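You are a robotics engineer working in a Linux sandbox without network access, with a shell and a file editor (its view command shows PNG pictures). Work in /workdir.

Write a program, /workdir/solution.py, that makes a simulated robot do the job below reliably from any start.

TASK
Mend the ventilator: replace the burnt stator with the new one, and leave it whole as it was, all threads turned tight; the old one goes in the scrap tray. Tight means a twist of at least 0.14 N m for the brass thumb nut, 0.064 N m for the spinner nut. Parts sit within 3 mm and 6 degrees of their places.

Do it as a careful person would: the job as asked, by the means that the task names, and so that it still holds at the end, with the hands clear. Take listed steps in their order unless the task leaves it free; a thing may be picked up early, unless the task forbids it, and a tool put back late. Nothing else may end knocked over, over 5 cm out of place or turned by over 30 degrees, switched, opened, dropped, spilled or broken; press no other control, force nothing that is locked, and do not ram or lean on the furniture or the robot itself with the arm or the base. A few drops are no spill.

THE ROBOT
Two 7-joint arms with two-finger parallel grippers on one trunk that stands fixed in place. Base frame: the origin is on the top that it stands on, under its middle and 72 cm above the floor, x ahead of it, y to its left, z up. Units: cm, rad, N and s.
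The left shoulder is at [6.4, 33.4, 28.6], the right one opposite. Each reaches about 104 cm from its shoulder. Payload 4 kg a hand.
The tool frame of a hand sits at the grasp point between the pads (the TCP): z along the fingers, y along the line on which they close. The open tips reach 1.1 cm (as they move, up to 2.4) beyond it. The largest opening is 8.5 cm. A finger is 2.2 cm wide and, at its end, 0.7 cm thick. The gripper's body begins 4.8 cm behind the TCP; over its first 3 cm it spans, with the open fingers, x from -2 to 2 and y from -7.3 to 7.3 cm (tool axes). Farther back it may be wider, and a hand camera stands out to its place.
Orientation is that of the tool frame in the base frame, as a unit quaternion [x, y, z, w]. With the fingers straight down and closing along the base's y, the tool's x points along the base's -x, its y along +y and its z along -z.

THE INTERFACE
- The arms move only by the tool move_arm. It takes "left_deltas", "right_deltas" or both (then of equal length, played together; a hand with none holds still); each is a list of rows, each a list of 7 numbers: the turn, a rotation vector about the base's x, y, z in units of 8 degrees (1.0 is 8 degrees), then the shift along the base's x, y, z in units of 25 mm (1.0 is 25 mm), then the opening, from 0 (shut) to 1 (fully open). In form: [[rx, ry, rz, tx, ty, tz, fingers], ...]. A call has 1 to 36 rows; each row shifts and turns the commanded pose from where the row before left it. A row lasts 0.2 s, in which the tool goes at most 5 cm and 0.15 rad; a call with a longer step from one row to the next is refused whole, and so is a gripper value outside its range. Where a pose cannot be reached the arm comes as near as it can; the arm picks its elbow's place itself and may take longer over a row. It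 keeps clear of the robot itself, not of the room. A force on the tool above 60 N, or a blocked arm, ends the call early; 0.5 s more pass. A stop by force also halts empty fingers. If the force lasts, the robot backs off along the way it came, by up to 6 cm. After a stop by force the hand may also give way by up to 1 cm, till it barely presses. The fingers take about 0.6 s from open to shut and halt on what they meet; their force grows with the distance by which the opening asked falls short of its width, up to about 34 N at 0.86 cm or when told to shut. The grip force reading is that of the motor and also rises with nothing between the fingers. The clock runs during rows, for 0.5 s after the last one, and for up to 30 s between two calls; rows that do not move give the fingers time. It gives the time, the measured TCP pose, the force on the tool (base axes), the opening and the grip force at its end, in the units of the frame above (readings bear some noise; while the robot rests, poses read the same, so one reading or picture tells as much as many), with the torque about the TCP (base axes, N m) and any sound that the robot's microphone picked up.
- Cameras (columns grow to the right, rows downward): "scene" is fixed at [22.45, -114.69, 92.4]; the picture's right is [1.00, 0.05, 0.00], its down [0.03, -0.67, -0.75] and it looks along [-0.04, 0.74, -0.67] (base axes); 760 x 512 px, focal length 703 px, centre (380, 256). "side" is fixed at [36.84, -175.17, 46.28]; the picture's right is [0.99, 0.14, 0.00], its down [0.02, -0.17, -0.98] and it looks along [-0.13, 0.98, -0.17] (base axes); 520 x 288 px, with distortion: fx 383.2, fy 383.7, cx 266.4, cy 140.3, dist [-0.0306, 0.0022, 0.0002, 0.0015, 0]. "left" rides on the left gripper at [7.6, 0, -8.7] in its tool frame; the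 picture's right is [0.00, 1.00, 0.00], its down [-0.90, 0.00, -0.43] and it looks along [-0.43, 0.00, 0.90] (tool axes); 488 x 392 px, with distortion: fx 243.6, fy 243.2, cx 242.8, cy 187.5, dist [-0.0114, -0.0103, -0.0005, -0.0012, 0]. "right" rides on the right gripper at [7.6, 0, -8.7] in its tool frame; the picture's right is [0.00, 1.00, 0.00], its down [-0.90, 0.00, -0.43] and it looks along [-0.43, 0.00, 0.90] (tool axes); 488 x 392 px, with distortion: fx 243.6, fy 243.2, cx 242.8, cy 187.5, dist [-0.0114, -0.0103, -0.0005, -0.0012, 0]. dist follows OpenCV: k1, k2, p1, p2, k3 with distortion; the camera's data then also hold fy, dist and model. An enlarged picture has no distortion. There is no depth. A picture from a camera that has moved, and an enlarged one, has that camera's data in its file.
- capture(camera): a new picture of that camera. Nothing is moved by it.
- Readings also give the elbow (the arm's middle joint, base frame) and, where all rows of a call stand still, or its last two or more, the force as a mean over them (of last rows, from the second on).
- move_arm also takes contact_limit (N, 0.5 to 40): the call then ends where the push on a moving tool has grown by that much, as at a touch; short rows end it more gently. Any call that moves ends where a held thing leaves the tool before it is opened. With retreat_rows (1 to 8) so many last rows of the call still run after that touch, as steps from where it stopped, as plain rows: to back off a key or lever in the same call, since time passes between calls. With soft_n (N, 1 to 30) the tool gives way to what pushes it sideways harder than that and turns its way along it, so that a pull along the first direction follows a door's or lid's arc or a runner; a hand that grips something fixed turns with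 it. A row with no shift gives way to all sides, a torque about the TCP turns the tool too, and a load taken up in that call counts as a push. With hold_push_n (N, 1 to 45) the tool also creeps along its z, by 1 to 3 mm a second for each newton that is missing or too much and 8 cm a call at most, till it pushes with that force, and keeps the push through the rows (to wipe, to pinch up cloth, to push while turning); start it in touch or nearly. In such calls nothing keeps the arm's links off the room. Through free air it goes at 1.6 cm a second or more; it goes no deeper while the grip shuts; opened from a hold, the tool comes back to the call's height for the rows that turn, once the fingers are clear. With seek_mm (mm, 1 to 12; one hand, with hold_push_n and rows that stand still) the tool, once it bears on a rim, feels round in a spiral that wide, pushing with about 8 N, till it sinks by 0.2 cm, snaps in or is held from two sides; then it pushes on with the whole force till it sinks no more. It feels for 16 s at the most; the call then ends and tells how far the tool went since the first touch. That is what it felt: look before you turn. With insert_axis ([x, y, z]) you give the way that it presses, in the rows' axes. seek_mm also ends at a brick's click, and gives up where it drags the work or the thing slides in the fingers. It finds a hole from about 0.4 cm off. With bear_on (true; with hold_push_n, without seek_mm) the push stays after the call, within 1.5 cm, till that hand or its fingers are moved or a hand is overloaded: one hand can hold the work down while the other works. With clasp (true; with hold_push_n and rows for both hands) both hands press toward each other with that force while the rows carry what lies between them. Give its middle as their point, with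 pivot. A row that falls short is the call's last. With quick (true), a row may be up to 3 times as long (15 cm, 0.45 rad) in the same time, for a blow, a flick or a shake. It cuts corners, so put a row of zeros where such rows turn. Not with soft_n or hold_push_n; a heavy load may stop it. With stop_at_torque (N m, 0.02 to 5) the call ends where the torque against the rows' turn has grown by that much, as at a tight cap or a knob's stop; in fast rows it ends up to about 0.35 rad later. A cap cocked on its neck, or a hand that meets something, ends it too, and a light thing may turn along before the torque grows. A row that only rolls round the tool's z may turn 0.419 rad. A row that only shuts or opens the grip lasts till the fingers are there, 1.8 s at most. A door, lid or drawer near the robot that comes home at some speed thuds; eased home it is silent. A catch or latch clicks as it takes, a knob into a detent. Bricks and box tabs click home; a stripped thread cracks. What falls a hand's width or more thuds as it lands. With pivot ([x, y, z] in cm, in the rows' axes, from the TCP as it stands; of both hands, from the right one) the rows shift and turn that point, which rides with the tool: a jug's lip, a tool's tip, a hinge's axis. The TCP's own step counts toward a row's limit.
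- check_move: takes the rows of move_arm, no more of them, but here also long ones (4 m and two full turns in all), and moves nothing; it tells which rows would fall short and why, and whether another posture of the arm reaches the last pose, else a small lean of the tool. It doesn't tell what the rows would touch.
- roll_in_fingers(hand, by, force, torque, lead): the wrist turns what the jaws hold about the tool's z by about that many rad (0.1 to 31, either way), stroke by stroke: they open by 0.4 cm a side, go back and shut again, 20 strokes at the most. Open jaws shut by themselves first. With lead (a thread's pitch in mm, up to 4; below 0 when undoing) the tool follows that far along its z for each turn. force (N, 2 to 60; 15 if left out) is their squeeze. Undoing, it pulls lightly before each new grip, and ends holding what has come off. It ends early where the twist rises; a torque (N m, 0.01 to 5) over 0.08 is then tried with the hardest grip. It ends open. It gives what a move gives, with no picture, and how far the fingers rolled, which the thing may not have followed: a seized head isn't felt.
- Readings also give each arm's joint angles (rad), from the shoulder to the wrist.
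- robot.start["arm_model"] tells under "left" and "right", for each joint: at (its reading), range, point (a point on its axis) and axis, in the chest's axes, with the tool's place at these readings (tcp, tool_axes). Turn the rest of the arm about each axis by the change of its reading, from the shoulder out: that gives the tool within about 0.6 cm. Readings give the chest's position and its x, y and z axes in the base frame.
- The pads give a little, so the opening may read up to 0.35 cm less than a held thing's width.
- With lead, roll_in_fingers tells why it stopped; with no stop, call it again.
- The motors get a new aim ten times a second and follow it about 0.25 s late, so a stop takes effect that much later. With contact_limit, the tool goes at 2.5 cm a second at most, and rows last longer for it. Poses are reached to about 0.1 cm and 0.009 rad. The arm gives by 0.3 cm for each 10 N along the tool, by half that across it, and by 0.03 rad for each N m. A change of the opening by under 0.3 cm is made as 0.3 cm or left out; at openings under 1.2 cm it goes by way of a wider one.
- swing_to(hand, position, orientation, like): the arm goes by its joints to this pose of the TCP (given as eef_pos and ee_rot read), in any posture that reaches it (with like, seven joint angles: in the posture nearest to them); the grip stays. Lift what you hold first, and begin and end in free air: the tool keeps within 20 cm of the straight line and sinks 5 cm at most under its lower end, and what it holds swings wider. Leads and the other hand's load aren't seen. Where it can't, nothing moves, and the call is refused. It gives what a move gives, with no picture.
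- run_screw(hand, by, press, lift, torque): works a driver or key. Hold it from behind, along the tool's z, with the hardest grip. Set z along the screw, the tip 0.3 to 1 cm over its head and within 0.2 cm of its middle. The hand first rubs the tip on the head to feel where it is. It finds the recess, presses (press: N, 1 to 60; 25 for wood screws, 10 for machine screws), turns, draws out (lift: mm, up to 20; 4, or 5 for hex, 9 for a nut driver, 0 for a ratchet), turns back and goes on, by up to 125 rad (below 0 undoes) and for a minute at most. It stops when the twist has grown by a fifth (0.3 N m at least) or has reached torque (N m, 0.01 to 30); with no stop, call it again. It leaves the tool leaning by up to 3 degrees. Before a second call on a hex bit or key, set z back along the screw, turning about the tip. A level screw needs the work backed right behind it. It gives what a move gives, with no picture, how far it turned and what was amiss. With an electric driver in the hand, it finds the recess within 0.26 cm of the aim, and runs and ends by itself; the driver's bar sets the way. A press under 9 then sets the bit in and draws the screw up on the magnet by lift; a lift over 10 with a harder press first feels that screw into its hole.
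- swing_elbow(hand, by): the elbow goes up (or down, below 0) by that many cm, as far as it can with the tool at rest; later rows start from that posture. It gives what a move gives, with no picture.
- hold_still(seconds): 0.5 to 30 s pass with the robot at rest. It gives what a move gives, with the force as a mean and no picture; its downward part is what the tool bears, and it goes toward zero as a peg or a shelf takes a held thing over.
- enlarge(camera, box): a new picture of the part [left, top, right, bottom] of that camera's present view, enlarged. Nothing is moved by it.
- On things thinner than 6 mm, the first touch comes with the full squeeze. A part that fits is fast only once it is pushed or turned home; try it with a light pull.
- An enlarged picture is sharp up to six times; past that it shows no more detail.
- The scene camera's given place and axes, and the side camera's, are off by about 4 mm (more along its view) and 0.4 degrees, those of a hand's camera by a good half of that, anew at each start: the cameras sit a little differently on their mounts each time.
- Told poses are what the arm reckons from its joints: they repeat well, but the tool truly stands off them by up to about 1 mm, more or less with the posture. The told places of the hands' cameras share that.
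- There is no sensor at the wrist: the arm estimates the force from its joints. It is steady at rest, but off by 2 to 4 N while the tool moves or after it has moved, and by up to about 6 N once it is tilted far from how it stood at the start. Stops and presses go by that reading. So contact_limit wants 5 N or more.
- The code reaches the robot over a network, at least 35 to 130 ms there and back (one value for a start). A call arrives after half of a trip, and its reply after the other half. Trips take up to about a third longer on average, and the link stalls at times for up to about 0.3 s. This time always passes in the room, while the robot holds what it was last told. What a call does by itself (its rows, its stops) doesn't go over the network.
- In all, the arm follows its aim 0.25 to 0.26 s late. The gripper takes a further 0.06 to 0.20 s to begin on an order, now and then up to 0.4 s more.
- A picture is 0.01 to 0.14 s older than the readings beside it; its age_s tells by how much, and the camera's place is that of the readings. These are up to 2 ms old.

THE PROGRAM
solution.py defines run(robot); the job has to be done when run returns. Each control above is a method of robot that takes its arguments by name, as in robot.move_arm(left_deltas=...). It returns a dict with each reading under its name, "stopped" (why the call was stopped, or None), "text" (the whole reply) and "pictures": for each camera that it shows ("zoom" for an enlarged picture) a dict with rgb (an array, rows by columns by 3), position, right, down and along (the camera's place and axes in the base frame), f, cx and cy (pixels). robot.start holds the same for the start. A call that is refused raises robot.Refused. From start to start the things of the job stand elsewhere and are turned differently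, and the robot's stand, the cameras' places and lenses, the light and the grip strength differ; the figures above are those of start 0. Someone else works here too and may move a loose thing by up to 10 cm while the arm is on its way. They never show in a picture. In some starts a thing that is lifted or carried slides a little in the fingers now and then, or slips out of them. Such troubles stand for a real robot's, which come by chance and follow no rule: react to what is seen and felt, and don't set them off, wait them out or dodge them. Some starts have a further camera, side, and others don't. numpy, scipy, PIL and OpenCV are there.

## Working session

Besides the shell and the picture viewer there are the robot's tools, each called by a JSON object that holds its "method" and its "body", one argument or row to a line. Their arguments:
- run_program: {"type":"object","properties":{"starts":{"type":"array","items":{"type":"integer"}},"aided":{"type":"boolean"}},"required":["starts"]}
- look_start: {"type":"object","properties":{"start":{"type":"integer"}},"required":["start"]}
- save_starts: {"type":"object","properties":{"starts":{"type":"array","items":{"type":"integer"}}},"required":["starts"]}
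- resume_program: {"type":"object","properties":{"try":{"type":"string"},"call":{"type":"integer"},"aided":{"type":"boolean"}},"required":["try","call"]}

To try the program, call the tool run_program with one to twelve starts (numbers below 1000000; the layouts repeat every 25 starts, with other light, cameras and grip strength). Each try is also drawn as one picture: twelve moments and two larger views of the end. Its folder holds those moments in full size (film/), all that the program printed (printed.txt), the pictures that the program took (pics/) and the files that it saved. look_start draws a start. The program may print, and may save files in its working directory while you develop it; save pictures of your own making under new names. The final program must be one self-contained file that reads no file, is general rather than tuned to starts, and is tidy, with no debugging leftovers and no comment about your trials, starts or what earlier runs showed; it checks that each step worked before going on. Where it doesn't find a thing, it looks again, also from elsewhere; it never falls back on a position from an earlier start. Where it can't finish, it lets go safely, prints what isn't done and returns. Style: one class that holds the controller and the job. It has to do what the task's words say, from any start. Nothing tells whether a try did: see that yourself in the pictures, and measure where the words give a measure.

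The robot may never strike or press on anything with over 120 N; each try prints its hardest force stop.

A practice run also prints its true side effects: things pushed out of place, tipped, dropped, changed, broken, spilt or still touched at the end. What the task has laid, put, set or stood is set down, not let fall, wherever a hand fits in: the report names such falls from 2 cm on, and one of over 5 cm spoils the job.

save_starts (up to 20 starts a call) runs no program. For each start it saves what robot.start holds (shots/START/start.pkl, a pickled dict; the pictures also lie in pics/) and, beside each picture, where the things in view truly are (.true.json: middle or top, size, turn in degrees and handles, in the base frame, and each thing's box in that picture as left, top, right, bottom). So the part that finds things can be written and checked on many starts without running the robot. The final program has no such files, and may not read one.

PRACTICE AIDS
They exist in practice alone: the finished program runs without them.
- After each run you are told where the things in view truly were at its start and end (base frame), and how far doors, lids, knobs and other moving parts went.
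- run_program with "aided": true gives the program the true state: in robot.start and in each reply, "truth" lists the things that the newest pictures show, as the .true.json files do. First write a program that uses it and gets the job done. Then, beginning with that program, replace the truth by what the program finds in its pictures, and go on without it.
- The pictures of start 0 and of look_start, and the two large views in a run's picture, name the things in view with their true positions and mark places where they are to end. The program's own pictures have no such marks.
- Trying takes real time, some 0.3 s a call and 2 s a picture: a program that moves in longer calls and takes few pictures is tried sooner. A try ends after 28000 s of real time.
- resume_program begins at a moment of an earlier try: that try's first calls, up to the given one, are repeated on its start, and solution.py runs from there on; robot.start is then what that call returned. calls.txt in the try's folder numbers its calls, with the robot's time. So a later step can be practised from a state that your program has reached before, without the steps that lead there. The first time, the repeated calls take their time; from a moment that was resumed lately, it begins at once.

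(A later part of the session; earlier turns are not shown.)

```bash
cd /workdir && cat src/45_fit.py src/47_find.py src/50_survey.py
```

```text
    # ------------------------------------------------------------------ matching shapes to pictures

    @staticmethod
    def rim(radius, half_x=0.0, half_y=0.0):
        """Evenly spaced points round a rounded rectangle, and the directions in which it runs there."""
        angles = np.radians(np.arange(2.5, 365, 5.0))
        path = np.exp(1j * angles) * radius + np.sign(np.cos(angles)) * half_x + 1j * np.sign(np.sin(angles)) * half_y
        run = np.r_[0.0, np.cumsum(np.abs(np.diff(path)))]
        at = np.linspace(0, run[-1], int(min(12 + 3 * run[-1], 64)), endpoint=False) + 0.01
        here, ahead = np.interp(at, run, path), np.interp(at + 0.01, run, path)
        return [np.c_[z.real, z.imag, np.zeros(len(z))] for z in (here, (ahead - here) / np.abs(ahead - here))]

    def contours(self, shape, pose, eye):
        """Points on the edges of a shape that an eye can see, with the edges' directions, in the shape's frame."""
        eye, found = pose[1].T @ (eye - pose[0]), []
        for x, y, radius, bottom, top, *halves in self.SHAPES[shape]:
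            points, ways = self.rim(radius, *halves)
            points += [x, y, 0]
            facing = (np.cross(ways, self.UP) * (eye - points)).sum(1) > 0
            if top > bottom:
                for level, open_to_eye in ((top, eye[2] > top), (bottom, eye[2] < bottom)):
                    found.append(np.c_[points + level * self.UP, ways][facing | open_to_eye])
                for corner in points[facing != np.roll(facing, 1)]:
                    levels = np.arange(bottom + 0.2, top, 0.25)[:, None]
                    found.append(np.c_[corner + levels * self.UP, np.tile(self.UP, (len(levels), 1))])
            elif (eye[2] > top) == (top > 0):
                found.append(np.c_[points + top * self.UP, ways])
        if shape == "spinner":
            middle, radius = self.DOME[0] * self.UP, self.DOME[1]
            found[0] = found[0][((found[0][:, :3] - middle) * (eye - found[0][:, :3])).sum(1) > 0]
            toward = Rotation.align_vectors(eye - middle, self.UP)[0]
            points, ways = self.rim(radius)
            points = middle + toward.apply(points + self.UP * radius ** 2 / np.linalg.norm(eye - middle))
            found.append(np.c_[points, toward.apply(ways)][points[:, 2] > top])
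        return np.vstack(found).reshape(-1, 2, 3).transpose(1, 0, 2)

    @staticmethod
    def slopes(view, blur):
        """Per pixel: the products xx, xy and yy of the colour gradient, scaled so that clear edges peak near one."""
        if blur not in view.slopes:
            light = cv2.GaussianBlur(np.sqrt(view.rgb.astype(np.float32)), (0, 0), blur)
            light += 1.5 * (light - light.mean(2, keepdims=True))
            x, y = cv2.Sobel(light, -1, 1, 0), cv2.Sobel(light, -1, 0, 1)
            products = np.stack([(x * x).sum(2), (x * y).sum(2), (y * y).sum(2)], -1)
            steep = np.sqrt(products[..., 0] + products[..., 2])
            peak = cv2.dilate(steep, np.ones((1 + 2 * int(1.5 * blur + 1),) * 2, np.uint8))
            view.slopes[blur] = products / (peak + 1.5 * np.median(steep) + 0.01)[..., None] ** 2
        return view.slopes[blur]

    def agreement(self, view, contours, places, turn, blur):
        """For each place: how well these contours lie on edges of the picture, from 0 to 1."""
        points = places[:, None] + contours[0] @ turn.T
        pixels = self.project(view, points)
        x, y = np.moveaxis(self.project(view, points + 0.02 * contours[1] @ turn.T) - pixels, -1, 0)
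        xx, xy, yy = np.moveaxis(self.sample(self.slopes(view, blur), pixels), -1, 0)
        along = np.maximum(xx * x * x + 2 * xy * x * y + yy * y * y, 0) / (x * x + y * y + 1e-12)
        return np.maximum(np.sqrt(np.maximum(xx + yy - along, 0)) - np.sqrt(along), 0).mean(1)

    def fit(self, views, shape, pose, spans, frame=np.eye(3)):
        """The pose near a given one in which a shape fits the pictures best, and how well it does.

        spans: how far it may lie off along the x, y and z of frame, in yaw and in pitch.
        """
        def moved(change):
            return (pose[0] + frame @ change[:3],
                    Rotation.from_rotvec(frame @ [0, change[4], change[3]], degrees=True).as_matrix() @ pose[1])

        def score(change, shifts, blur):
            place, turn = moved(change)
            return np.mean([self.agreement(view, edges, place + shifts @ frame.T, turn, max(1.0, round(blur * scale, 1)))
                            for view, edges, scale in zip(views, contours, scales)], axis=0)

        spans = np.r_[spans, np.zeros(5 - len(spans))]
        scales = [view.f[0] / np.linalg.norm(view.eye - pose[0]) for view in views]
        size = max(outline[2] + np.hypot(*outline[:2]) + max(outline[5:], default=0) for outline in self.SHAPES[shape])
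        step = max(2.5 / max(scales), spans[:3].max() / 20)
        steps = step * np.array([1, 1, 3, 1.5 * np.degrees(1 / size), 3 * np.degrees(1 / size)])
        ranges = [np.arange(-(span // unit), span // unit + 1) * unit for span, unit in zip(spans, steps)]
        shifts, tries = np.array(list(product(*ranges[:3]))), []
        for angles in product(*ranges[3:]):
            contours = [self.contours(shape, moved(np.r_[0, 0, 0, angles]), view.eye) for view in views]
            scores = score(np.r_[0, 0, 0, angles], shifts, 0.7 * step)
            tries.append((scores.max(), *shifts[scores.argmax()], *angles))
        best, units = np.array(max(tries)[1:]), np.diag(steps)[spans > 0]
        options = dict(xatol=0.02, initial_simplex=0.6 * np.eye(len(units) + 1, len(units), -1))
        for blur in (0.7 * step, 1.3 / max(scales)):
            contours = [self.contours(shape, moved(best), view.eye) for view in views]
            result = minimize(lambda change: -score(best + change @ units, np.zeros((1, 3)), blur)[0],
                              np.zeros(len(units)), method="Nelder-Mead", options=options)
            best = best + result.x @ units
        return moved(best), -result.fun

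    # ------------------------------------------------------------------ recognising things

    def looks(self, name):
        return self.LOOKS.get(name) or self.LOOKS[self.kind(name)]

    def coloured(self, view, name):
        """The pixels that have a thing's colour."""
        looks, (red, yellow, light) = self.looks(name), self.tints(view)
        fits = (np.abs(np.dstack([red, yellow]) - self.arm[view.hand].tint - looks.tint) < looks.leeway).all(2)
        return (fits & (looks.shade * (light - 4.55) >= -0.15)).astype(np.float32)

    def share(self, view, name, pose):
        """How much of a thing at this pose shows its colour."""
        looks = self.looks(name)
        points = [self.heading(angle) * radius + self.UP * looks.level
                  for angle in range(0, 360, 15) for radius in np.linspace(*looks.ring, 5)[1:]]
        return self.sample(self.coloured(view, name), self.project(view, [pose[0] + points @ pose[1].T])).mean()

    def blobs(self, view, name, height=0.0):
        """Places at a height where the picture has a thing's colour in its size, with a rating, the best first."""
        looks = self.looks(name)
        step = looks.beyond / 12
        places = self.grid(self.BENCH_LOW, self.BENCH_HIGH, step, height + looks.level)
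        shown = self.sample(self.coloured(view, name), self.project(view, places))
        radii = np.hypot(*np.mgrid[-16:17, -16:17]) * step
        on, off = (radii >= looks.ring[0]) & (radii <= looks.ring[1]), np.abs(radii / step - 14) < 2
        rating = cv2.filter2D(shown, -1, on / on.sum() - off / off.sum())
        rating = cv2.GaussianBlur(rating, (0, 0), 1.5)
        rating[np.linalg.norm(places - view.eye, axis=2) > 1.7 * (view.eye[2] - height)] = 0.0
        peaks = (rating > 0.2) & (rating == ndimage.maximum_filter(rating, 19))
        return sorted(zip(rating[peaks], (places[peaks] - self.UP * looks.level).tolist()), reverse=True)

    def blade_yaw(self, views, place, near):
        """The impeller's yaw, as the one of its three likenesses that is nearest to a given yaw."""
        angles = np.arange(0, 360, 2.0)
        rings = [[place + radius * self.heading(angle) + 1.2 * self.UP for angle in angles] for radius in (4, 5, 6, 7)]
        teal = sum(self.sample(self.coloured(view, "impeller"), self.project(view, rings)).sum(0) for view in views)
        blade = np.degrees(np.angle(teal @ np.exp(3j * np.radians(angles)))) / 3
        return near + self.wrap(blade - 96.4 - near, 120)

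    def tray_view(self, view):
        """The picture reduced to tray and bench, so that nothing in front of them adds an edge."""
        red = self.coloured(view, "tray")
        nearest = ndimage.distance_transform_edt(red + self.bench_mask(view) == 0, return_indices=True)[1]
        return self.view(dict(view.picture, rgb=np.dstack([50 + 100 * red[tuple(nearest)]] * 3)), view.hand)

    def recognise(self, view, name, pose, reach, twist):
        """The pose of a thing that a close look shows near the given one, or None."""
        kind = self.kind(name)
        spans = (reach, reach, 0, twist if kind in ("stator", "shell", "tray") else 0)
        found, agreement = self.fit([self.tray_view(view) if kind == "tray" else view], kind, pose, spans)
        sure = self.looks(name).sure
        if agreement > sure and (self.share(view, name, found) > 0.15 or name in self.built and agreement > 1.25 * sure):
            return found
        return None

    def inspect(self, hand, name, pose=None):
        """Take a close look at a thing where it is booked, or roughly at a pose, and book it. Returns whether it is there."""
        looks, rough = self.looks(name), pose is not None
        pose = pose or self.things[name]
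        view = self.zoom(hand, pose[0] + self.UP * (3.0 if name == "impeller" else looks.level), looks.field)
        twist = (90 if name == "shell" else 45) if rough else 10
        found = self.recognise(view, name, pose, min(0.4 * looks.field + 0.2, 3.0), twist)
        if found is None:
            return False
        if name == "impeller":
            found = found[0], self.spin(self.blade_yaw([self.snap(hand)], found[0], self.yaw(pose)))
        self.things[name] = found
        self.built.discard(name)
        if name in self.seats and np.linalg.norm(found[0] - self.entry(name)) < 0.9:
            self.built.add(name)
        return True

    def support(self, place):
        """The height of the surface at a place: the base's top, the tray's floor or the bench."""
        for name, halves, height in (("base", (6.5, 7.5), self.BASE_TOP), ("tray", (6.2, 6.2), self.TRAY_FLOOR)):
            if name in self.things and (np.abs((place - self.things[name][0]) @ self.things[name][1])[:2] < halves).all():
                return height
        return 0.0

    def sight(self, view, name):
        """Take a close look at whatever may be a thing in the picture just taken. Returns whether it is found."""
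        guesses = []
        for height in (0.0,) if name == "tray" else (0.0, self.TRAY_FLOOR, self.BASE_TOP):
            guesses += [(rating, np.array(place)) for rating, place in self.blobs(view, name, height)
                        if name == "tray" or self.support(np.array(place)) == height]
        others = [pose[0] for other, pose in self.things.items() if other != name and self.kind(other) == self.kind(name)]
        guesses = [place for _, place in sorted(guesses, key=lambda guess: -guess[0])
                   if self.on_bench(place) and all(np.linalg.norm(place - other) > 1.5 for other in others)]
        turn = self.things[name][1] if name in self.things else np.eye(3)
        return any(self.inspect(view.hand, name, (place, turn)) for place in guesses[:4])

    def inspect_held(self, hand):
        """See how the part sits in the fingers. Returns whether it is still held as it was taken."""
        held = self.arm[hand].held
        kind, looks, pose = self.kind(held.name), self.looks(held.name), self.compose(self.pose(hand), held.pose)
        view = self.zoom(hand, pose[0] + self.UP * 0.7 * self.part(held.name).height, looks.field - 0.5)
        frame, twist = self.spin(self.hand_yaw(hand)), 4 if kind in ("stator", "shell") else 0
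        found, agreement = self.fit([view], kind, pose, (0.9, 0.15, 0.9, twist, 12), frame)
        if agreement < looks.sure:
            return False
        sunk, tilt = pose[0][2] - found[0][2], np.degrees(Rotation.from_matrix(found[1] @ pose[1].T).as_rotvec() @ frame[:, 1])
        if abs(sunk) < 0.3 and abs(tilt) < (3.0 if kind != "spinner" else 7.0):
            found, tilt = self.fit([view], kind, pose, (0.9, 0.15, 0, twist), frame)[0], 0.0
        held.pose = self.compose(self.invert(self.pose(hand)), found)
        return sunk < 0.6 and abs(tilt) < 4.0

    def inspect_seat(self, hand, name):
        """Measure the studs or the shaft that a part is to go on."""
        kind, (place, turn) = self.kind(name), self.seats[name]
        shape, height, field = {"stator": ("studs", 7.0, 6.4), "shell": ("studs", 7.0, 6.4), "nut": ("stud", 8.5, 2.2),
                                "spinner": ("impeller", 13.8, 3.0)}.get(kind, ("shaft", 13.0, 2.2))
        view = self.zoom(hand, np.r_[place[:2], height], field)
        pose = np.r_[place[:2], self.part("impeller").seat if shape == "impeller" else 0.0], turn
        found, agreement = self.fit([view], shape, pose, (0.5, 0.5, 0, 4 if shape == "studs" else 0))
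        if agreement > 0.3:
            self.seats[name] = np.r_[found[0][:2], place[2]], found[1]

    # ------------------------------------------------------------------ finding things

    def lookouts(self, hand, place, height, count):
        """Reachable poses that look down on a place from different sides, in the order of the wrist's turn."""
        for lean in (0, -25, 25):
            yaws = np.arange(0, 360, 20.0)
            turns = self.tool(yaws, lean)
            places = np.r_[place[:2], 0.0] - height * turns[:, :, 2]
            usable = self.ease(hand, places, turns, self.FULL_GAP) > -3.0
            if usable.sum() >= 3:
                order = np.argsort(self.postures(hand, places[usable], turns[usable])[0][:, 6])
                picks = order[np.unique(np.linspace(0, len(order) - 1, count).round().astype(int))]
                return list(zip(places[usable][picks], turns[usable][picks]))
        return []

    def tour(self, hand, poses):
        """Go to those of the poses that the hand can get to, and give a picture at each."""
        self.rest(self.other(hand))
        for pose in poses:
            try:
                self.travel(hand, pose, self.FULL_GAP)
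            except self.Blocked:
                continue
            yield self.snap(hand)

    def overlooks(self, hand):
        """Poses that together show this hand's half of the bench."""
        side = self.arm[hand].side
        return [(np.array([x, y * side, 36.0]), self.tool(yaw * side, lean))
                for x, y, yaw, lean in ((24, 52, 75, -20), (34, 42, 20, 0), (26, 16, -25, 0), (22, -8, -50, -15))]

    def chart(self, views):
        """Note the bare bench; whatever else stands on it and is not known becomes an obstacle."""
        bare = np.zeros_like(self.bare)
        for view in views:
            close = np.linalg.norm(self.cells - view.eye, axis=2) < 2.0 * view.eye[2]
            bare |= close & (self.sample(self.bench_mask(view), self.project(view, self.cells)) > 0.99)
        pieces = ndimage.label(ndimage.binary_opening(bare, iterations=2))[0]
        self.bare = pieces == np.argmax(np.bincount(pieces[pieces > 0], minlength=2))
        self.columns = np.zeros((0, 4))
        self.bounds = np.percentile(self.cells[self.bare][:, 1], (0.5, 99.5)) + [-25.0, 25.0]
        self.front = np.percentile(np.where(self.bare, self.cells[..., 0], -99).max(0), 70)
        known = self.distances(self.cells.reshape(-1, 3)).reshape(self.bare.shape) < 2.0
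        bench = ndimage.binary_closing(self.bare | known, iterations=2) | self.bare
        depth = ndimage.distance_transform_edt(~bench) * self.CELL
        behind = np.maximum.accumulate(self.bare[::-1], axis=0)[::-1]
        solid = (behind & (depth > 0.9) & (depth < 12))[::5, ::5]
        self.columns = np.c_[self.cells[::5, ::5][solid][:, :2], np.full(solid.sum(), 1.8),
                             np.minimum(30.0, 4.0 + 2.5 * depth[::5, ::5][solid])]

    def on_bench(self, place):
        return place[0] < self.front + 1.0

    def distances(self, places, skip=()):
        """How far these places lie from the nearest thing that stands on the bench."""
        columns = np.vstack([self.obstacles(skip), np.r_[self.MAST[0, :2], 8.0, 0.0]])
        return np.concatenate([(np.linalg.norm(chunk[:, None, :2] - columns[:, :2], axis=2) - columns[:, 2]).min(1)
                               for chunk in np.array_split(places, 1 + len(places) // 3000)])

    def clearing(self, hand):
        """A place with much bare bench round it, over which the hand can turn freely."""
        share = ndimage.uniform_filter(self.bare.astype(float), 41)[::8, ::8].ravel()
        places, yaws = self.cells[::8, ::8].reshape(-1, 3)[share > 0.45], np.arange(0, 360, 60.0)
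        ease = self.ease(hand, np.repeat(places + 14.0 * self.UP, len(yaws), axis=0),
                         self.tool(np.tile(yaws, len(places))), self.FULL_GAP)
        free = (ease.reshape(len(places), -1) > -2.0).mean(1)
        return places[np.argmax(free + share[share > 0.45] - np.linalg.norm(places - self.things["base"][0], axis=1) / 120)]

    def survey(self):
        """Look the bench over, calibrate the hands' cameras and find the ventilator, the new stator and the tray."""
        for hand in sorted(self.HANDS, key=lambda hand: -abs(self.arm[hand].aim[0][1])):
            self.raise_elbow(hand)
            self.rest(hand)
        views = []

        def gather(hand, poses):
            for view in self.tour(hand, poses):
                views.append(view)
                bench = [np.dstack(self.tints(own)[:2])[self.bench_mask(own) > 0] for own in views if own.hand == hand]
                self.arm[hand].tint = np.median(np.vstack(bench + [self.arm[hand].tint]), axis=0)
                for name in {"tray", "new stator"} - set(self.things):
                    self.sight(view, name)

        for hand in self.HANDS:
            gather(hand, self.overlooks(hand))
        fans = [blob for view in views for blob in self.blobs(view, "impeller", self.part("impeller").seat)]
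        if not fans:
            raise RuntimeError("the ventilator is nowhere to be seen")
        fan = np.array(max(fans)[1]) * [1, 1, 0]
        self.place_fan((fan, np.eye(3)), 0.0)
        self.helper, self.worker = sorted(self.HANDS, key=lambda hand: np.linalg.norm(self.arm[hand].points[0] - fan))
        first = len(views)
        gather(self.worker, self.lookouts(self.worker, fan, 28.0, 4))
        close = slice(first, len(views))
        self.chart(views)
        for hand in (self.helper, self.worker):
            gather(hand, self.lookouts(hand, self.clearing(hand), 14.0, 3))
            if self.calibrate(hand, [view for view in views if view.hand == hand]) < 40:
                raise RuntimeError("the %s hand's camera shows too little of the bench" % hand)
        views = [self.view(view.picture, view.hand) for view in views]
        base, agreement = self.fit(views[close] or views, "base", (fan, np.eye(3)), (2.5, 2.5, 0, 90))
        if agreement < 0.18:
            raise RuntimeError("the ventilator's base cannot be made out")
        self.place_fan(base, self.blade_yaw(views[close] or views, base[0] + self.UP * self.part("impeller").seat, 0.0))
        for name in {"tray", "new stator"} - set(self.things):
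            self.search(name)
        self.chart(views)

    def search(self, name):
        """Look for a thing: round about where it was expected, then all over the bench."""
        expected = self.things[name][0] if name in self.things else self.things["base"][0]
        places = self.cells[20::40, 10::40][self.bare[20::40, 10::40]]
        places = places[np.argsort(np.linalg.norm(places - expected, axis=1))]
        for place in [expected, *places]:
            for hand in sorted(self.HANDS, key=lambda hand: np.linalg.norm(self.arm[hand].points[0] - place) < 22.0
                               or self.arm[hand].side * place[1] < -25.0):
                poses = self.lookouts(hand, place, 22.0, 3 if place is expected else 2)
                if any(self.sight(view, name) for view in self.tour(hand, poses)):
                    return
                if poses and place is not expected:
                    break
        raise RuntimeError("the %s is nowhere to be seen" % name)

    def find(self, hand, name):
        """Make sure of a thing's pose, from where the hand is if it can. Returns whether the thing was as booked."""
        if self.inspect(hand, name):
            return True
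        if not self.sight(self.snap(hand), name):
            self.search(name)
        return False

    def recover(self, name):
        """Draw the hands back from a part that has slipped, and find it."""
        self.things[name][0][2] = 0.0
        for hand, arm in self.arm.items():
            if arm.aim[0][2] < 24.0:
                self.shift(hand, 5.0 * self.UP, stride=1.5)
        self.search(name)

    def place_fan(self, base, blades):
        """Book the ventilator's parts as built in, given the pose of its base and the yaw of its blades."""
        self.things.update(base=base, rotor=base)
        for name in ("burnt stator", "new stator", "shell", *self.STUDS, "collar", "impeller", "spinner"):
            offset = self.STUDS.get(name, np.zeros(3))
            self.seats[name] = self.compose(base, (offset + self.UP * self.part(name).seat, self.spin(self.bearing(offset))))
        self.seats["impeller"] = self.seats["impeller"][0], self.spin(blades)
        self.built = set(self.seats) - {"new stator"}
        self.things.update({name: (self.seats[name][0].copy(), self.seats[name][1]) for name in self.built})
```

```bash
cd /workdir && cat src/60_handle.py src/70_job.py
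```

```text
    # ------------------------------------------------------------------ choosing grips and places

    def motor(self):
        """The names of all that is on the base now."""
        return {"base", "rotor"} | self.built

    def opening(self, name):
        return min(self.FULL_GAP, self.part(name).width + 1.4)

    def grip_pose(self, name, place, yaw, lean):
        """The tool pose that grips an upright part at a place; arrays of places and yaws give arrays."""
        part, turn, slant = self.part(name), self.tool(yaw, lean), np.radians(abs(lean))
        beyond = (part.hold - part.floor - 1.1 * np.sin(slant)) / np.cos(slant)
        return place + self.UP * part.hold + turn[..., 2] * (beyond - self.tip(part.width)), turn

    def backed(self, pose):
        """The pose from which the camera shows what lies between the fingers at the given one."""
        return pose[0] + 7.0 * self.UP - 4.0 * pose[1][..., 2], pose[1]

    def grip_ease(self, name, hand, lean, places, yaws, at_motor=False):
        """The ease of each grip, with its approach."""
        pose = self.grip_pose(name, np.broadcast_to(places, (len(yaws), 3)), yaws, lean)
        skip = {name} | (self.motor() if at_motor else set())
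        ease = self.ease(hand, *pose, self.opening(name), skip)
        lift = self.CLEAR - self.part(name).seat if at_motor else 4.5
        for others in (self.backed(pose)[0], pose[0] + lift * self.UP):
            usable = np.isfinite(ease)
            ease[usable] = np.minimum(ease[usable], self.ease(hand, others[usable], pose[1][usable], self.opening(name), skip))
        if at_motor:
            twist = yaws - self.yaw(self.seats[name])
            if self.kind(name) == "nut":
                ease[np.abs(self.wrap(twist, 180)) > 16] = -np.inf
            elif name == "shell":
                ease -= np.abs(self.wrap(twist - 45, 180)) / 15
        return ease

    def grips(self, name, hand, lean):
        """The tool yaws with which this hand could take the part where it is, and their ease."""
        yaws = self.yaw(self.things[name]) + np.arange(0, 360, {"stator": 90.0, "shell": 15.0}.get(self.kind(name), 30.0))
        ease = self.grip_ease(name, hand, lean, self.things[name][0], yaws, name in self.built)
        return yaws[np.isfinite(ease)], ease[np.isfinite(ease)]

    def ways(self, name, at_motor=True):
        """Hands and leans for handling a part, the preferred ones first."""
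        hands = (self.helper, self.worker) if self.kind(name) == "stator" else (self.worker, self.helper)
        leans = self.part(name).leans + (() if at_motor else (0, -22, 20, -47, 35))
        return [(hand, lean) for lean in dict.fromkeys(leans) for hand in hands]

    def spots(self, name):
        """Free places on the bench for a part, the best first."""
        edge = ndimage.distance_transform_edt(ndimage.binary_closing(self.bare, iterations=3)) * self.CELL
        front = self.front - self.cells[..., 0]
        usable = (edge > 1.5) & (front > 2.2 + self.part(name).width / 2)
        places, front = self.cells[::3, ::3][usable[::3, ::3]], front[::3, ::3][usable[::3, ::3]]
        spare = self.distances(places, {name}) - self.part(name).radius
        if "new stator" in set(self.things) - self.built - {name}:
            spare = np.minimum(spare, np.linalg.norm(places - self.things["new stator"][0], axis=1) - 7.0 - self.part(name).radius)
        cost = (0.1 * np.linalg.norm(places - self.things["base"][0], axis=1)
                + 0.7 * np.maximum(4.0 - spare, 0) + 0.25 * np.maximum(9.0 - front, 0))
        order = np.argsort(cost)
        return places[order][spare[order] > 0.8]

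    def landing(self, name, hand, lean, from_yaw, onward=None):
        """The best free place and tool yaw for setting a part down, or None; onward rates them further."""
        spots = self.spots(name)
        for least, chunk in product((-2.5, -5.0), np.array_split(spots, 1 + len(spots) // 12)):
            places, yaws = np.repeat(chunk, 12, axis=0), np.tile(from_yaw + np.arange(-180, 180, 30.0), len(chunk))
            ease = self.grip_ease(name, hand, lean, places, yaws) - np.abs(yaws - from_yaw) / 150
            usable = np.flatnonzero(ease > least)
            if onward and len(usable):
                usable = usable[onward(places[usable], yaws[usable])]
            if len(usable):
                best = usable[np.argmax(ease[usable])]
                return places[best], yaws[best]
        return None

    def plan_parking(self, name, onward=None):
        """A grip, as hand, lean and yaw, and a place with a yaw for moving a part to the bench."""
        for hand, lean in self.ways(name, name in self.built):
            yaws, ease = self.grips(name, hand, lean)
            landing = self.landing(name, hand, lean, yaws[np.argmax(ease)], onward) if len(yaws) else None
            if landing:
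                return (hand, lean, yaws[np.argmax(ease)]), landing
        raise RuntimeError("no hand can move the %s to a free place" % name)

    def plan_carry(self, name, goal, ways, at_motor):
        """A grip, and the goal with a tool yaw, for carrying a part to a pose; None if there is none."""
        turns = self.yaw(goal) - self.yaw(self.things[name]) + np.arange(0, 360, self.part(name).period)
        for hand, lean in ways:
            yaws, ease = self.grips(name, hand, lean)
            if len(yaws):
                ends = yaws[:, None] + turns
                distinct, index = np.unique(np.round(ends % 360, 3), return_inverse=True)
                ease = (ease[:, None] - np.abs(self.wrap(turns)) / 150
                        + self.grip_ease(name, hand, lean, goal[0], distinct, at_motor)[index.reshape(ends.shape)])
                best = np.unravel_index(np.argmax(ease), ease.shape)
                if np.isfinite(ease[best]):
                    return (hand, lean, yaws[best[0]]), (goal[0], ends[best])
        return None

    def onward(self, name):
        """A test of places and yaws on the bench: can a grip that suits the motor take the part from there?"""
        turns = np.arange(0, 360, 90.0)
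        ways = [way for way in self.ways(name)
                if np.isfinite(self.grip_ease(name, *way, self.seats[name][0], self.yaw(self.seats[name]) + turns, True)).any()]
        return lambda places, yaws: np.any([self.grip_ease(name, *way, places, yaws + turn) > -2.5
                                            for way in ways for turn in turns], axis=0)

    # ------------------------------------------------------------------ handling parts

    def reach_for(self, name, hand, lean, yaw):
        """Look at a part and put the open fingers round it. Returns False when it has to be planned anew."""
        self.rest(self.other(hand))
        expected = self.things[name]
        self.travel(hand, self.backed(self.grip_pose(name, expected[0], yaw, lean)), self.opening(name))
        if not self.find(hand, name):
            return False
        turned = self.wrap(self.yaw(self.things[name]) - self.yaw(expected))
        if np.linalg.norm(self.things[name][0] - expected[0]) > 0.9 or abs(turned) > 8:
            return False
        pose, start = self.grip_pose(name, self.things[name][0], yaw + turned, lean), self.arm[hand].aim
        back = self.backed(pose)[0] - pose[0]
        near = pose[0] + 0.6 * back, pose[1]
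        if not self.reaches(hand, [near, pose]):
            self.arm[hand].barred.append(pose)
        elif self.glide(hand, near) and self.glide(hand, pose, stride=0.5, contact_limit=9):
            self.settle(hand, pose)
            return True
        self.glide(hand, start, stride=2.0)
        return False

    def take(self, name, hand, lean, yaw):
        """Grip a part and lift it clear. Returns whether the hand has it."""
        if not self.reach_for(name, hand, lean, yaw):
            return False
        arm, part = self.arm[hand], self.part(name)
        if abs(self.grip(hand, part.width - 1.2) - part.width + 0.05) > 0.25:
            self.grip(hand, self.opening(name))
            self.glide(hand, self.backed(arm.aim), stride=2.0)
            return False
        thing = self.things.pop(name)
        place, turn = self.compose(self.invert(self.pose(hand)), thing)
        arm.held = SimpleNamespace(name=name, lean=lean, pose=(place * [1, 0, 1], turn),
                                   twist=self.hand_yaw(hand) - self.yaw(thing))
        if name in self.built:
            self.built.remove(name)
            fit = self.STUD_TOP + 0.3 if self.kind(name) in ("stator", "nut") else self.SHAFT_TOP + 0.3
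            self.shift(hand, self.UP * (fit - thing[0][2]), stride=0.35)
            self.shift(hand, self.UP * (self.CLEAR - fit), stride=1.5)
        else:
            self.shift(hand, self.UP * 4.0, stride=1.0)
        return True

    def carrying(self, hand, place, yaw):
        """The tool pose that holds the part upright at a place, with about this tool yaw."""
        held = self.arm[hand].held
        return self.compose((place, self.spin(yaw - held.twist)), self.invert(held.pose))

    def held_height(self, hand):
        return self.compose(self.pose(hand), self.arm[hand].held.pose)[0][2]

    def let_go(self, hand):
        """Open the fingers round a part that stands, back away and return its name."""
        name = self.arm[hand].held.name
        self.release(hand)
        self.grip(hand, self.opening(name))
        self.glide(hand, self.backed(self.arm[hand].aim), stride=1.5)
        return name

    def set_down(self, hand, place, yaw):
        """Lower the held part onto a free place. Returns False, still holding it, if something is in the way."""
        self.travel(hand, self.carrying(hand, place + 4.5 * self.UP, yaw))
        for _ in range(2):
            self.glide(hand, self.carrying(hand, place - 0.5 * self.UP, yaw), stride=0.4, contact_limit=6)
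            if self.held_height(hand) < place[2] + 0.9:
                name = self.let_go(hand)
                self.things[name][0][2] = place[2]
                return True
            self.shift(hand, 0.5 * self.UP)
        self.shift(hand, 4.0 * self.UP, stride=1.5)
        return False

    def put_aside(self, hand, landing=None):
        """Stand the held part on the bench and see that it is there."""
        arm = self.arm[hand]
        name = arm.held.name
        for _ in range(4):
            landing = landing or self.landing(name, hand, arm.held.lean, self.hand_yaw(hand))
            if landing is None:
                break
            if self.set_down(hand, *landing):
                self.find(hand, name)
                return
            self.columns = np.vstack([self.columns, (*landing[0][:2], 2.0 + self.part(name).radius, 4.5)])
            landing = None
        raise RuntimeError("there is no free place for the %s" % name)

    def insert(self, hand, yaw):
        """Lower the held part onto its seat, feeling round for the holes. Returns whether it went home."""
        arm = self.arm[hand]
        name, seat = arm.held.name, self.entry(arm.held.name)
        self.travel(hand, self.carrying(hand, np.r_[seat[:2], self.CLEAR], yaw))
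        if not self.inspect_held(hand):
            return False
        height = {"stator": self.STUD_TOP - 0.6, "nut": self.STUD_TOP + 0.4}.get(self.kind(name), self.SHAFT_TOP + 0.4)
        self.glide(hand, self.carrying(hand, np.r_[seat[:2], self.CLEAR], yaw), stride=1.0)
        for offset, turn in self.probes(name):
            pose = self.carrying(hand, np.r_[seat[:2], height] + offset, yaw + turn)
            self.glide(hand, pose, stride=1.0, contact_limit=12)
            self.settle(hand, pose)
            self.shift(hand, self.UP * (seat[2] - 0.35 - height), stride=0.3, contact_limit=6)
            if self.held_height(hand) < seat[2] + 0.22:
                self.built.add(self.let_go(hand))
                self.things[name][0][2] = seat[2]
                return True
            height = self.held_height(hand) + 0.35
            self.shift(hand, 0.35 * self.UP)
        self.shift(hand, self.UP * (self.CLEAR - height), stride=0.5)
        return False

    def entry(self, name):
        """Where a part comes to rest when it is lowered onto its seat; a nut rests on its thread's start."""
        thread = self.THREADS.get(self.kind(name))
        return self.seats[name][0] + self.UP * (thread.turns * thread.pitch if thread else 0.0)

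    def probes(self, name):
        """Small shifts and turns to try, one after the other, while a part does not go down."""
        turns = {"shell": (1.5, -1.5), "stator": (1.5, -1.5), "impeller": (15, -15, 35, -35)}.get(self.kind(name), ())
        ring = [(0.13 * self.heading(angle), 0.0) for angle in (0, 180, 60, 240, 120, 300)]
        return [(np.zeros(3), turn) for turn in (0.0, 0.0, *turns)] + ring

    # ------------------------------------------------------------------ threads

    def stroke(self, name):
        """The widest and easiest stroke with which the worker can turn a nut: its middle yaw, lean and rolls."""
        yaws = self.yaw(self.seats[name]) + np.arange(0, 360, 6.0)
        for half, lean in product(range(int(self.THREADS[self.kind(name)].sweep / 2), 23, -6), (0, 4, -4)):
            middles = self.grip_ease(name, self.worker, lean, self.things[name][0], yaws, True)
            if name != "spinner":
                middles[np.abs(self.wrap(yaws - yaws[0], 180)) + half > 49] = -np.inf
            rolls = np.linspace(-half, half, 1 + int(np.ceil(half / 12)))
            for yaw in yaws[np.argsort(-middles)][:np.isfinite(middles).sum()]:
                stroke = SimpleNamespace(name=name, yaw=yaw, lean=lean, rolls=rolls)
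                poses = self.on_nut(stroke, rolls)
                wrist = self.postures(self.worker, *poses)[0][:, 6]
                ease = self.ease(self.worker, *poses, self.part(name).width + 0.8, self.motor())
                if np.isfinite(ease).all() and np.abs(wrist).max() < 2.85 and np.ptp(wrist) < 3.0:
                    return stroke
        raise RuntimeError("no hand can turn the %s" % name)

    def on_nut(self, stroke, roll=0.0):
        """The tool pose on a nut at a point of a stroke; an array of rolls gives arrays."""
        place, turn = self.grip_pose(stroke.name, self.things[stroke.name][0], stroke.yaw, stroke.lean)
        return place + np.zeros(np.shape(roll) + (3,)), turn @ self.spin(-roll)

    def bar_blades(self, stroke):
        """Put the helper's shut fingers between two blades, so that the rotor cannot turn."""
        fan, hand = self.things["base"][0], self.helper
        turning = self.postures(self.worker, *self.on_nut(stroke, stroke.rolls))[0]
        rival = self.spheres(self.worker, turning, self.opening("spinner"))
        poses = []
        for gap, skew, lean in product((0, 120, 240), (0, -15, 15, -30, 30), (50, 40, 60)):
            side = self.yaw(self.things["impeller"]) + self.BLADE_GAP + gap
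            turn = self.tool(side + skew, lean)
            poses.append((fan + 7.2 * self.heading(side) + 10.3 * self.UP - self.tip(0) * turn[:, 2], turn, abs(skew) / 60))
        places, turns, skews = map(np.array, zip(*poses))
        ease = self.ease(hand, places, turns, 0.0, self.motor(), rival) - skews
        if not np.isfinite(ease).any():
            raise RuntimeError("no hand can hold the impeller")
        pose = places[np.argmax(ease)], turns[np.argmax(ease)]
        self.travel(hand, (pose[0] + 4.0 * self.UP - 4.0 * pose[1][:, 2], pose[1]), 0.0)
        if not self.glide(hand, pose, stride=0.5, contact_limit=9):
            self.free_blades()
            raise RuntimeError("the fingers did not get between the blades")

    def free_blades(self):
        self.shift(self.helper, 4.0 * self.UP - 4.0 * self.arm[self.helper].aim[1][:, 2], stride=1.0)
        self.rest(self.helper)

    def start_turning(self, name):
        """Set the worker's open fingers round a nut on its thread. Returns the stroke, or None if the nut is gone."""
        for _ in range(4):
            stroke = self.stroke(name)
            if self.reach_for(name, self.worker, stroke.lean, stroke.yaw):
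                if name == "spinner":
                    self.bar_blades(stroke)
                return stroke
            if name not in self.built:
                return None
        raise RuntimeError("the fingers did not get round the %s" % name)

    def stop_turning(self, stroke):
        """Take the hands off a nut."""
        if stroke.name == "spinner":
            self.free_blades()
        self.glide(self.worker, self.on_nut(stroke), gap=self.part(stroke.name).width + 0.8)
        self.glide(self.worker, self.backed(self.on_nut(stroke)), stride=1.5)

    def wind(self, stroke, turns, squeeze):
        """Turn a nut stroke by stroke, following its thread; turns above zero undo it."""
        name, rolls = stroke.name, stroke.rolls * np.sign(turns)
        width, place = self.part(name).width, self.things[name][0]
        rise = self.THREADS[self.kind(name)].pitch * (rolls[-1] - rolls[0]) / 360
        self.glide(self.worker, self.on_nut(stroke, rolls[0]), gap=width + 0.7)
        steps = []
        for _ in range(int(np.ceil(abs(turns) * 360 / (np.ptp(rolls) - 3.0)))):
            steps += [(*self.on_nut(stroke, roll), width - squeeze) for roll in rolls]
            steps.append((*steps[-1][:2], width + 0.7))
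            place[2] = np.clip(place[2] + rise, self.seats[name][0][2], self.entry(name)[2])
            steps += [(*self.on_nut(stroke, roll), width + 0.7) for roll in rolls[-2::-1]]
        if not self.play(self.worker, steps):
            raise RuntimeError("the hand was stopped while turning the %s" % name)

    def comes_off(self, stroke):
        """Try a nut with a light pull and leave it where it was."""
        hand, width = self.worker, self.part(stroke.name).width
        self.glide(hand, self.on_nut(stroke), gap=width + 0.7)
        self.grip(hand, width - 1.0)
        free = self.shift(hand, 0.6 * self.UP, stride=0.1, contact_limit=6)
        self.glide(hand, self.on_nut(stroke), stride=0.2)
        self.grip(hand, width + 0.7)
        return free

    def undo(self, name):
        """Unscrew a nut and stand it on the bench."""
        stroke = self.start_turning(name)
        for turns in (self.THREADS[self.kind(name)].turns + 0.3, 0.7, 1.5, 3.0):
            self.wind(stroke, turns, 0.6)
            if self.comes_off(stroke):
                self.stop_turning(stroke)
                return self.park(name)
        raise RuntimeError("the %s does not come off" % name)

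    def tighten(self, stroke):
        """Run a nut down and turn it until the twist has risen. Returns whether it is tight."""
        hand, name, thread = self.worker, stroke.name, self.THREADS[self.kind(stroke.name)]
        self.wind(stroke, 0.5 - thread.turns if name == "spinner" else -thread.turns, 0.4)
        for _ in range(8):
            self.glide(hand, self.on_nut(stroke, stroke.rolls[-1] - 3.0), gap=self.part(name).width + 0.7)
            self.now = self.robot.roll_in_fingers(hand=hand, by=float(np.radians(min(86.0, np.ptp(stroke.rolls) - 6.0))),
                                                  force=15.0, torque=thread.twist)
            self.arm[hand].aim, self.arm[hand].gap = self.pose(hand), self.now[hand + "_finger_gap"]
            if "torque asked for" in (self.now["stopped"] or ""):
                self.things[name][0][2] = self.seats[name][0][2]
                return not self.comes_off(stroke)
        return False

    def screw_on(self, name):
        """Put a nut on its thread and tighten it."""
        for _ in range(3):
            self.install(name)
            stroke = self.start_turning(name)
            if stroke is None:
                continue
            tight = self.tighten(stroke)
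            self.stop_turning(stroke)
            if tight:
                return
            self.things[name][0][2] = self.entry(name)[2]
            self.undo(name)
        raise RuntimeError("the %s does not get tight" % name)

    # ------------------------------------------------------------------ the job

    def attempts(self, name, step):
        """Repeat a step with a part until it reports success; a part that slips is looked for again."""
        for _ in range(10):
            try:
                if step():
                    return
            except self.Slipped:
                self.recover(name)
            except self.Blocked:
                for hand in self.HANDS:
                    if self.arm[hand].held:
                        self.put_aside(hand)
        raise RuntimeError("handling the %s failed again and again" % name)

    def park(self, name):
        """Take a part off the motor and stand it on the bench."""
        def step():
            if name in self.built:
                grip, landing = self.plan_parking(name)
                if self.take(name, *grip):
                    self.put_aside(grip[0], landing)
            return name not in self.built
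        self.things.pop("room for the " + name, None)
        self.attempts(name, step)

    def scrap(self, name):
        """Stand a part in the tray."""
        def step():
            if self.in_tray(name):
                return True
            place, turn = self.things["tray"]
            goal = (place + self.UP * self.TRAY_FLOOR, turn)
            plan = self.plan_carry(name, goal, self.ways(name, name in self.built), False)
            grip, landing = plan or self.plan_parking(name)
            if self.take(name, *grip):
                if not (plan and self.lay_in_tray(grip[0], landing[1])):
                    self.put_aside(grip[0], None if plan else landing)
            return False
        self.attempts(name, step)

    def lay_in_tray(self, hand, yaw):
        """Check where the tray is now and lower the held part into it. Returns whether it was let go."""
        name, before = self.arm[hand].held.name, self.things["tray"]
        self.travel(hand, self.backed(self.carrying(hand, before[0] + 4.0 * self.UP, yaw)))
        if not self.inspect_tray(hand):
            return False
        tray = self.things["tray"]
        place, yaw = tray[0] + self.UP * self.TRAY_FLOOR, yaw + self.wrap(self.yaw(tray) - self.yaw(before), 90)
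        if not np.isfinite(self.grip_ease(name, hand, self.arm[hand].held.lean, place, np.array([yaw]))[0]):
            return False
        if not self.set_down(hand, place, yaw):
            return False
        if not (self.inspect(hand, name) and self.inspect_tray(hand)):
            self.search(name)
        return True

    def in_tray(self, name):
        return np.abs(self.compose(self.invert(self.things["tray"]), self.things[name])[0]).max() < 2.8

    def install(self, name):
        """Fetch a part from the bench and seat it on the motor."""
        def step():
            if name in self.built:
                return True
            plan = self.plan_carry(name, self.seats[name], self.ways(name), True)
            if plan is None:
                grip, landing = self.plan_parking(name, self.onward(name))
                if self.take(name, *grip):
                    self.put_aside(grip[0], landing)
                return False
            (hand, lean, yaw), (place, end_yaw) = plan
            self.rest(self.other(hand))
            self.travel(hand, self.backed(self.grip_pose(name, place, end_yaw, lean)), self.opening(name))
            self.inspect_seat(hand, name)
            if self.take(name, hand, lean, yaw):
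                twist = self.arm[hand].held.twist
                seat_yaw = end_yaw - twist + self.wrap(self.yaw(self.seats[name]) - end_yaw + twist, self.part(name).period)
                if not self.insert(hand, seat_yaw + twist):
                    self.put_aside(hand)
                else:
                    self.find(hand, name)
            return False
        self.attempts(name, step)

    def mend(self):
        """The whole job, step by step."""
        self.survey()
        for name in ("impeller", "shell"):
            self.things["room for the " + name] = self.plan_parking(name)[1][0], np.eye(3)
        self.undo("spinner")
        self.park("impeller")
        self.park("collar")
        for name in self.STUDS:
            self.undo(name)
        self.park("shell")
        self.scrap("burnt stator")
        self.install("new stator")
        self.install("shell")
        for name in reversed(self.STUDS):
            self.screw_on(name)
        self.install("collar")
        self.install("impeller")
        self.screw_on("spinner")
        for hand in self.HANDS:
            self.rest(hand)

    def give_up(self, reason):
        """Set down what is held, take the hands away and say what is left to do."""
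        for hand, arm in self.arm.items():
            try:
                if arm.held:
                    self.put_aside(hand)
                if arm.aim[0][2] < 24.0:
                    self.grip(hand, min(self.FULL_GAP, self.now[hand + "_finger_gap"] + 1.0))
                    self.shift(hand, 8.0 * self.UP, stride=1.0, contact_limit=15)
                self.rest(hand)
            except (RuntimeError, self.Blocked, self.Slipped, self.robot.Refused):
                print("The %s hand could not be taken clear." % hand)
        print("The ventilator is not mended: %s." % reason)


def run(robot):
    mender = Mender(robot)
    try:
        mender.mend()
    except (RuntimeError, Mender.Blocked, Mender.Slipped, robot.Refused) as trouble:
        mender.give_up(trouble)
```

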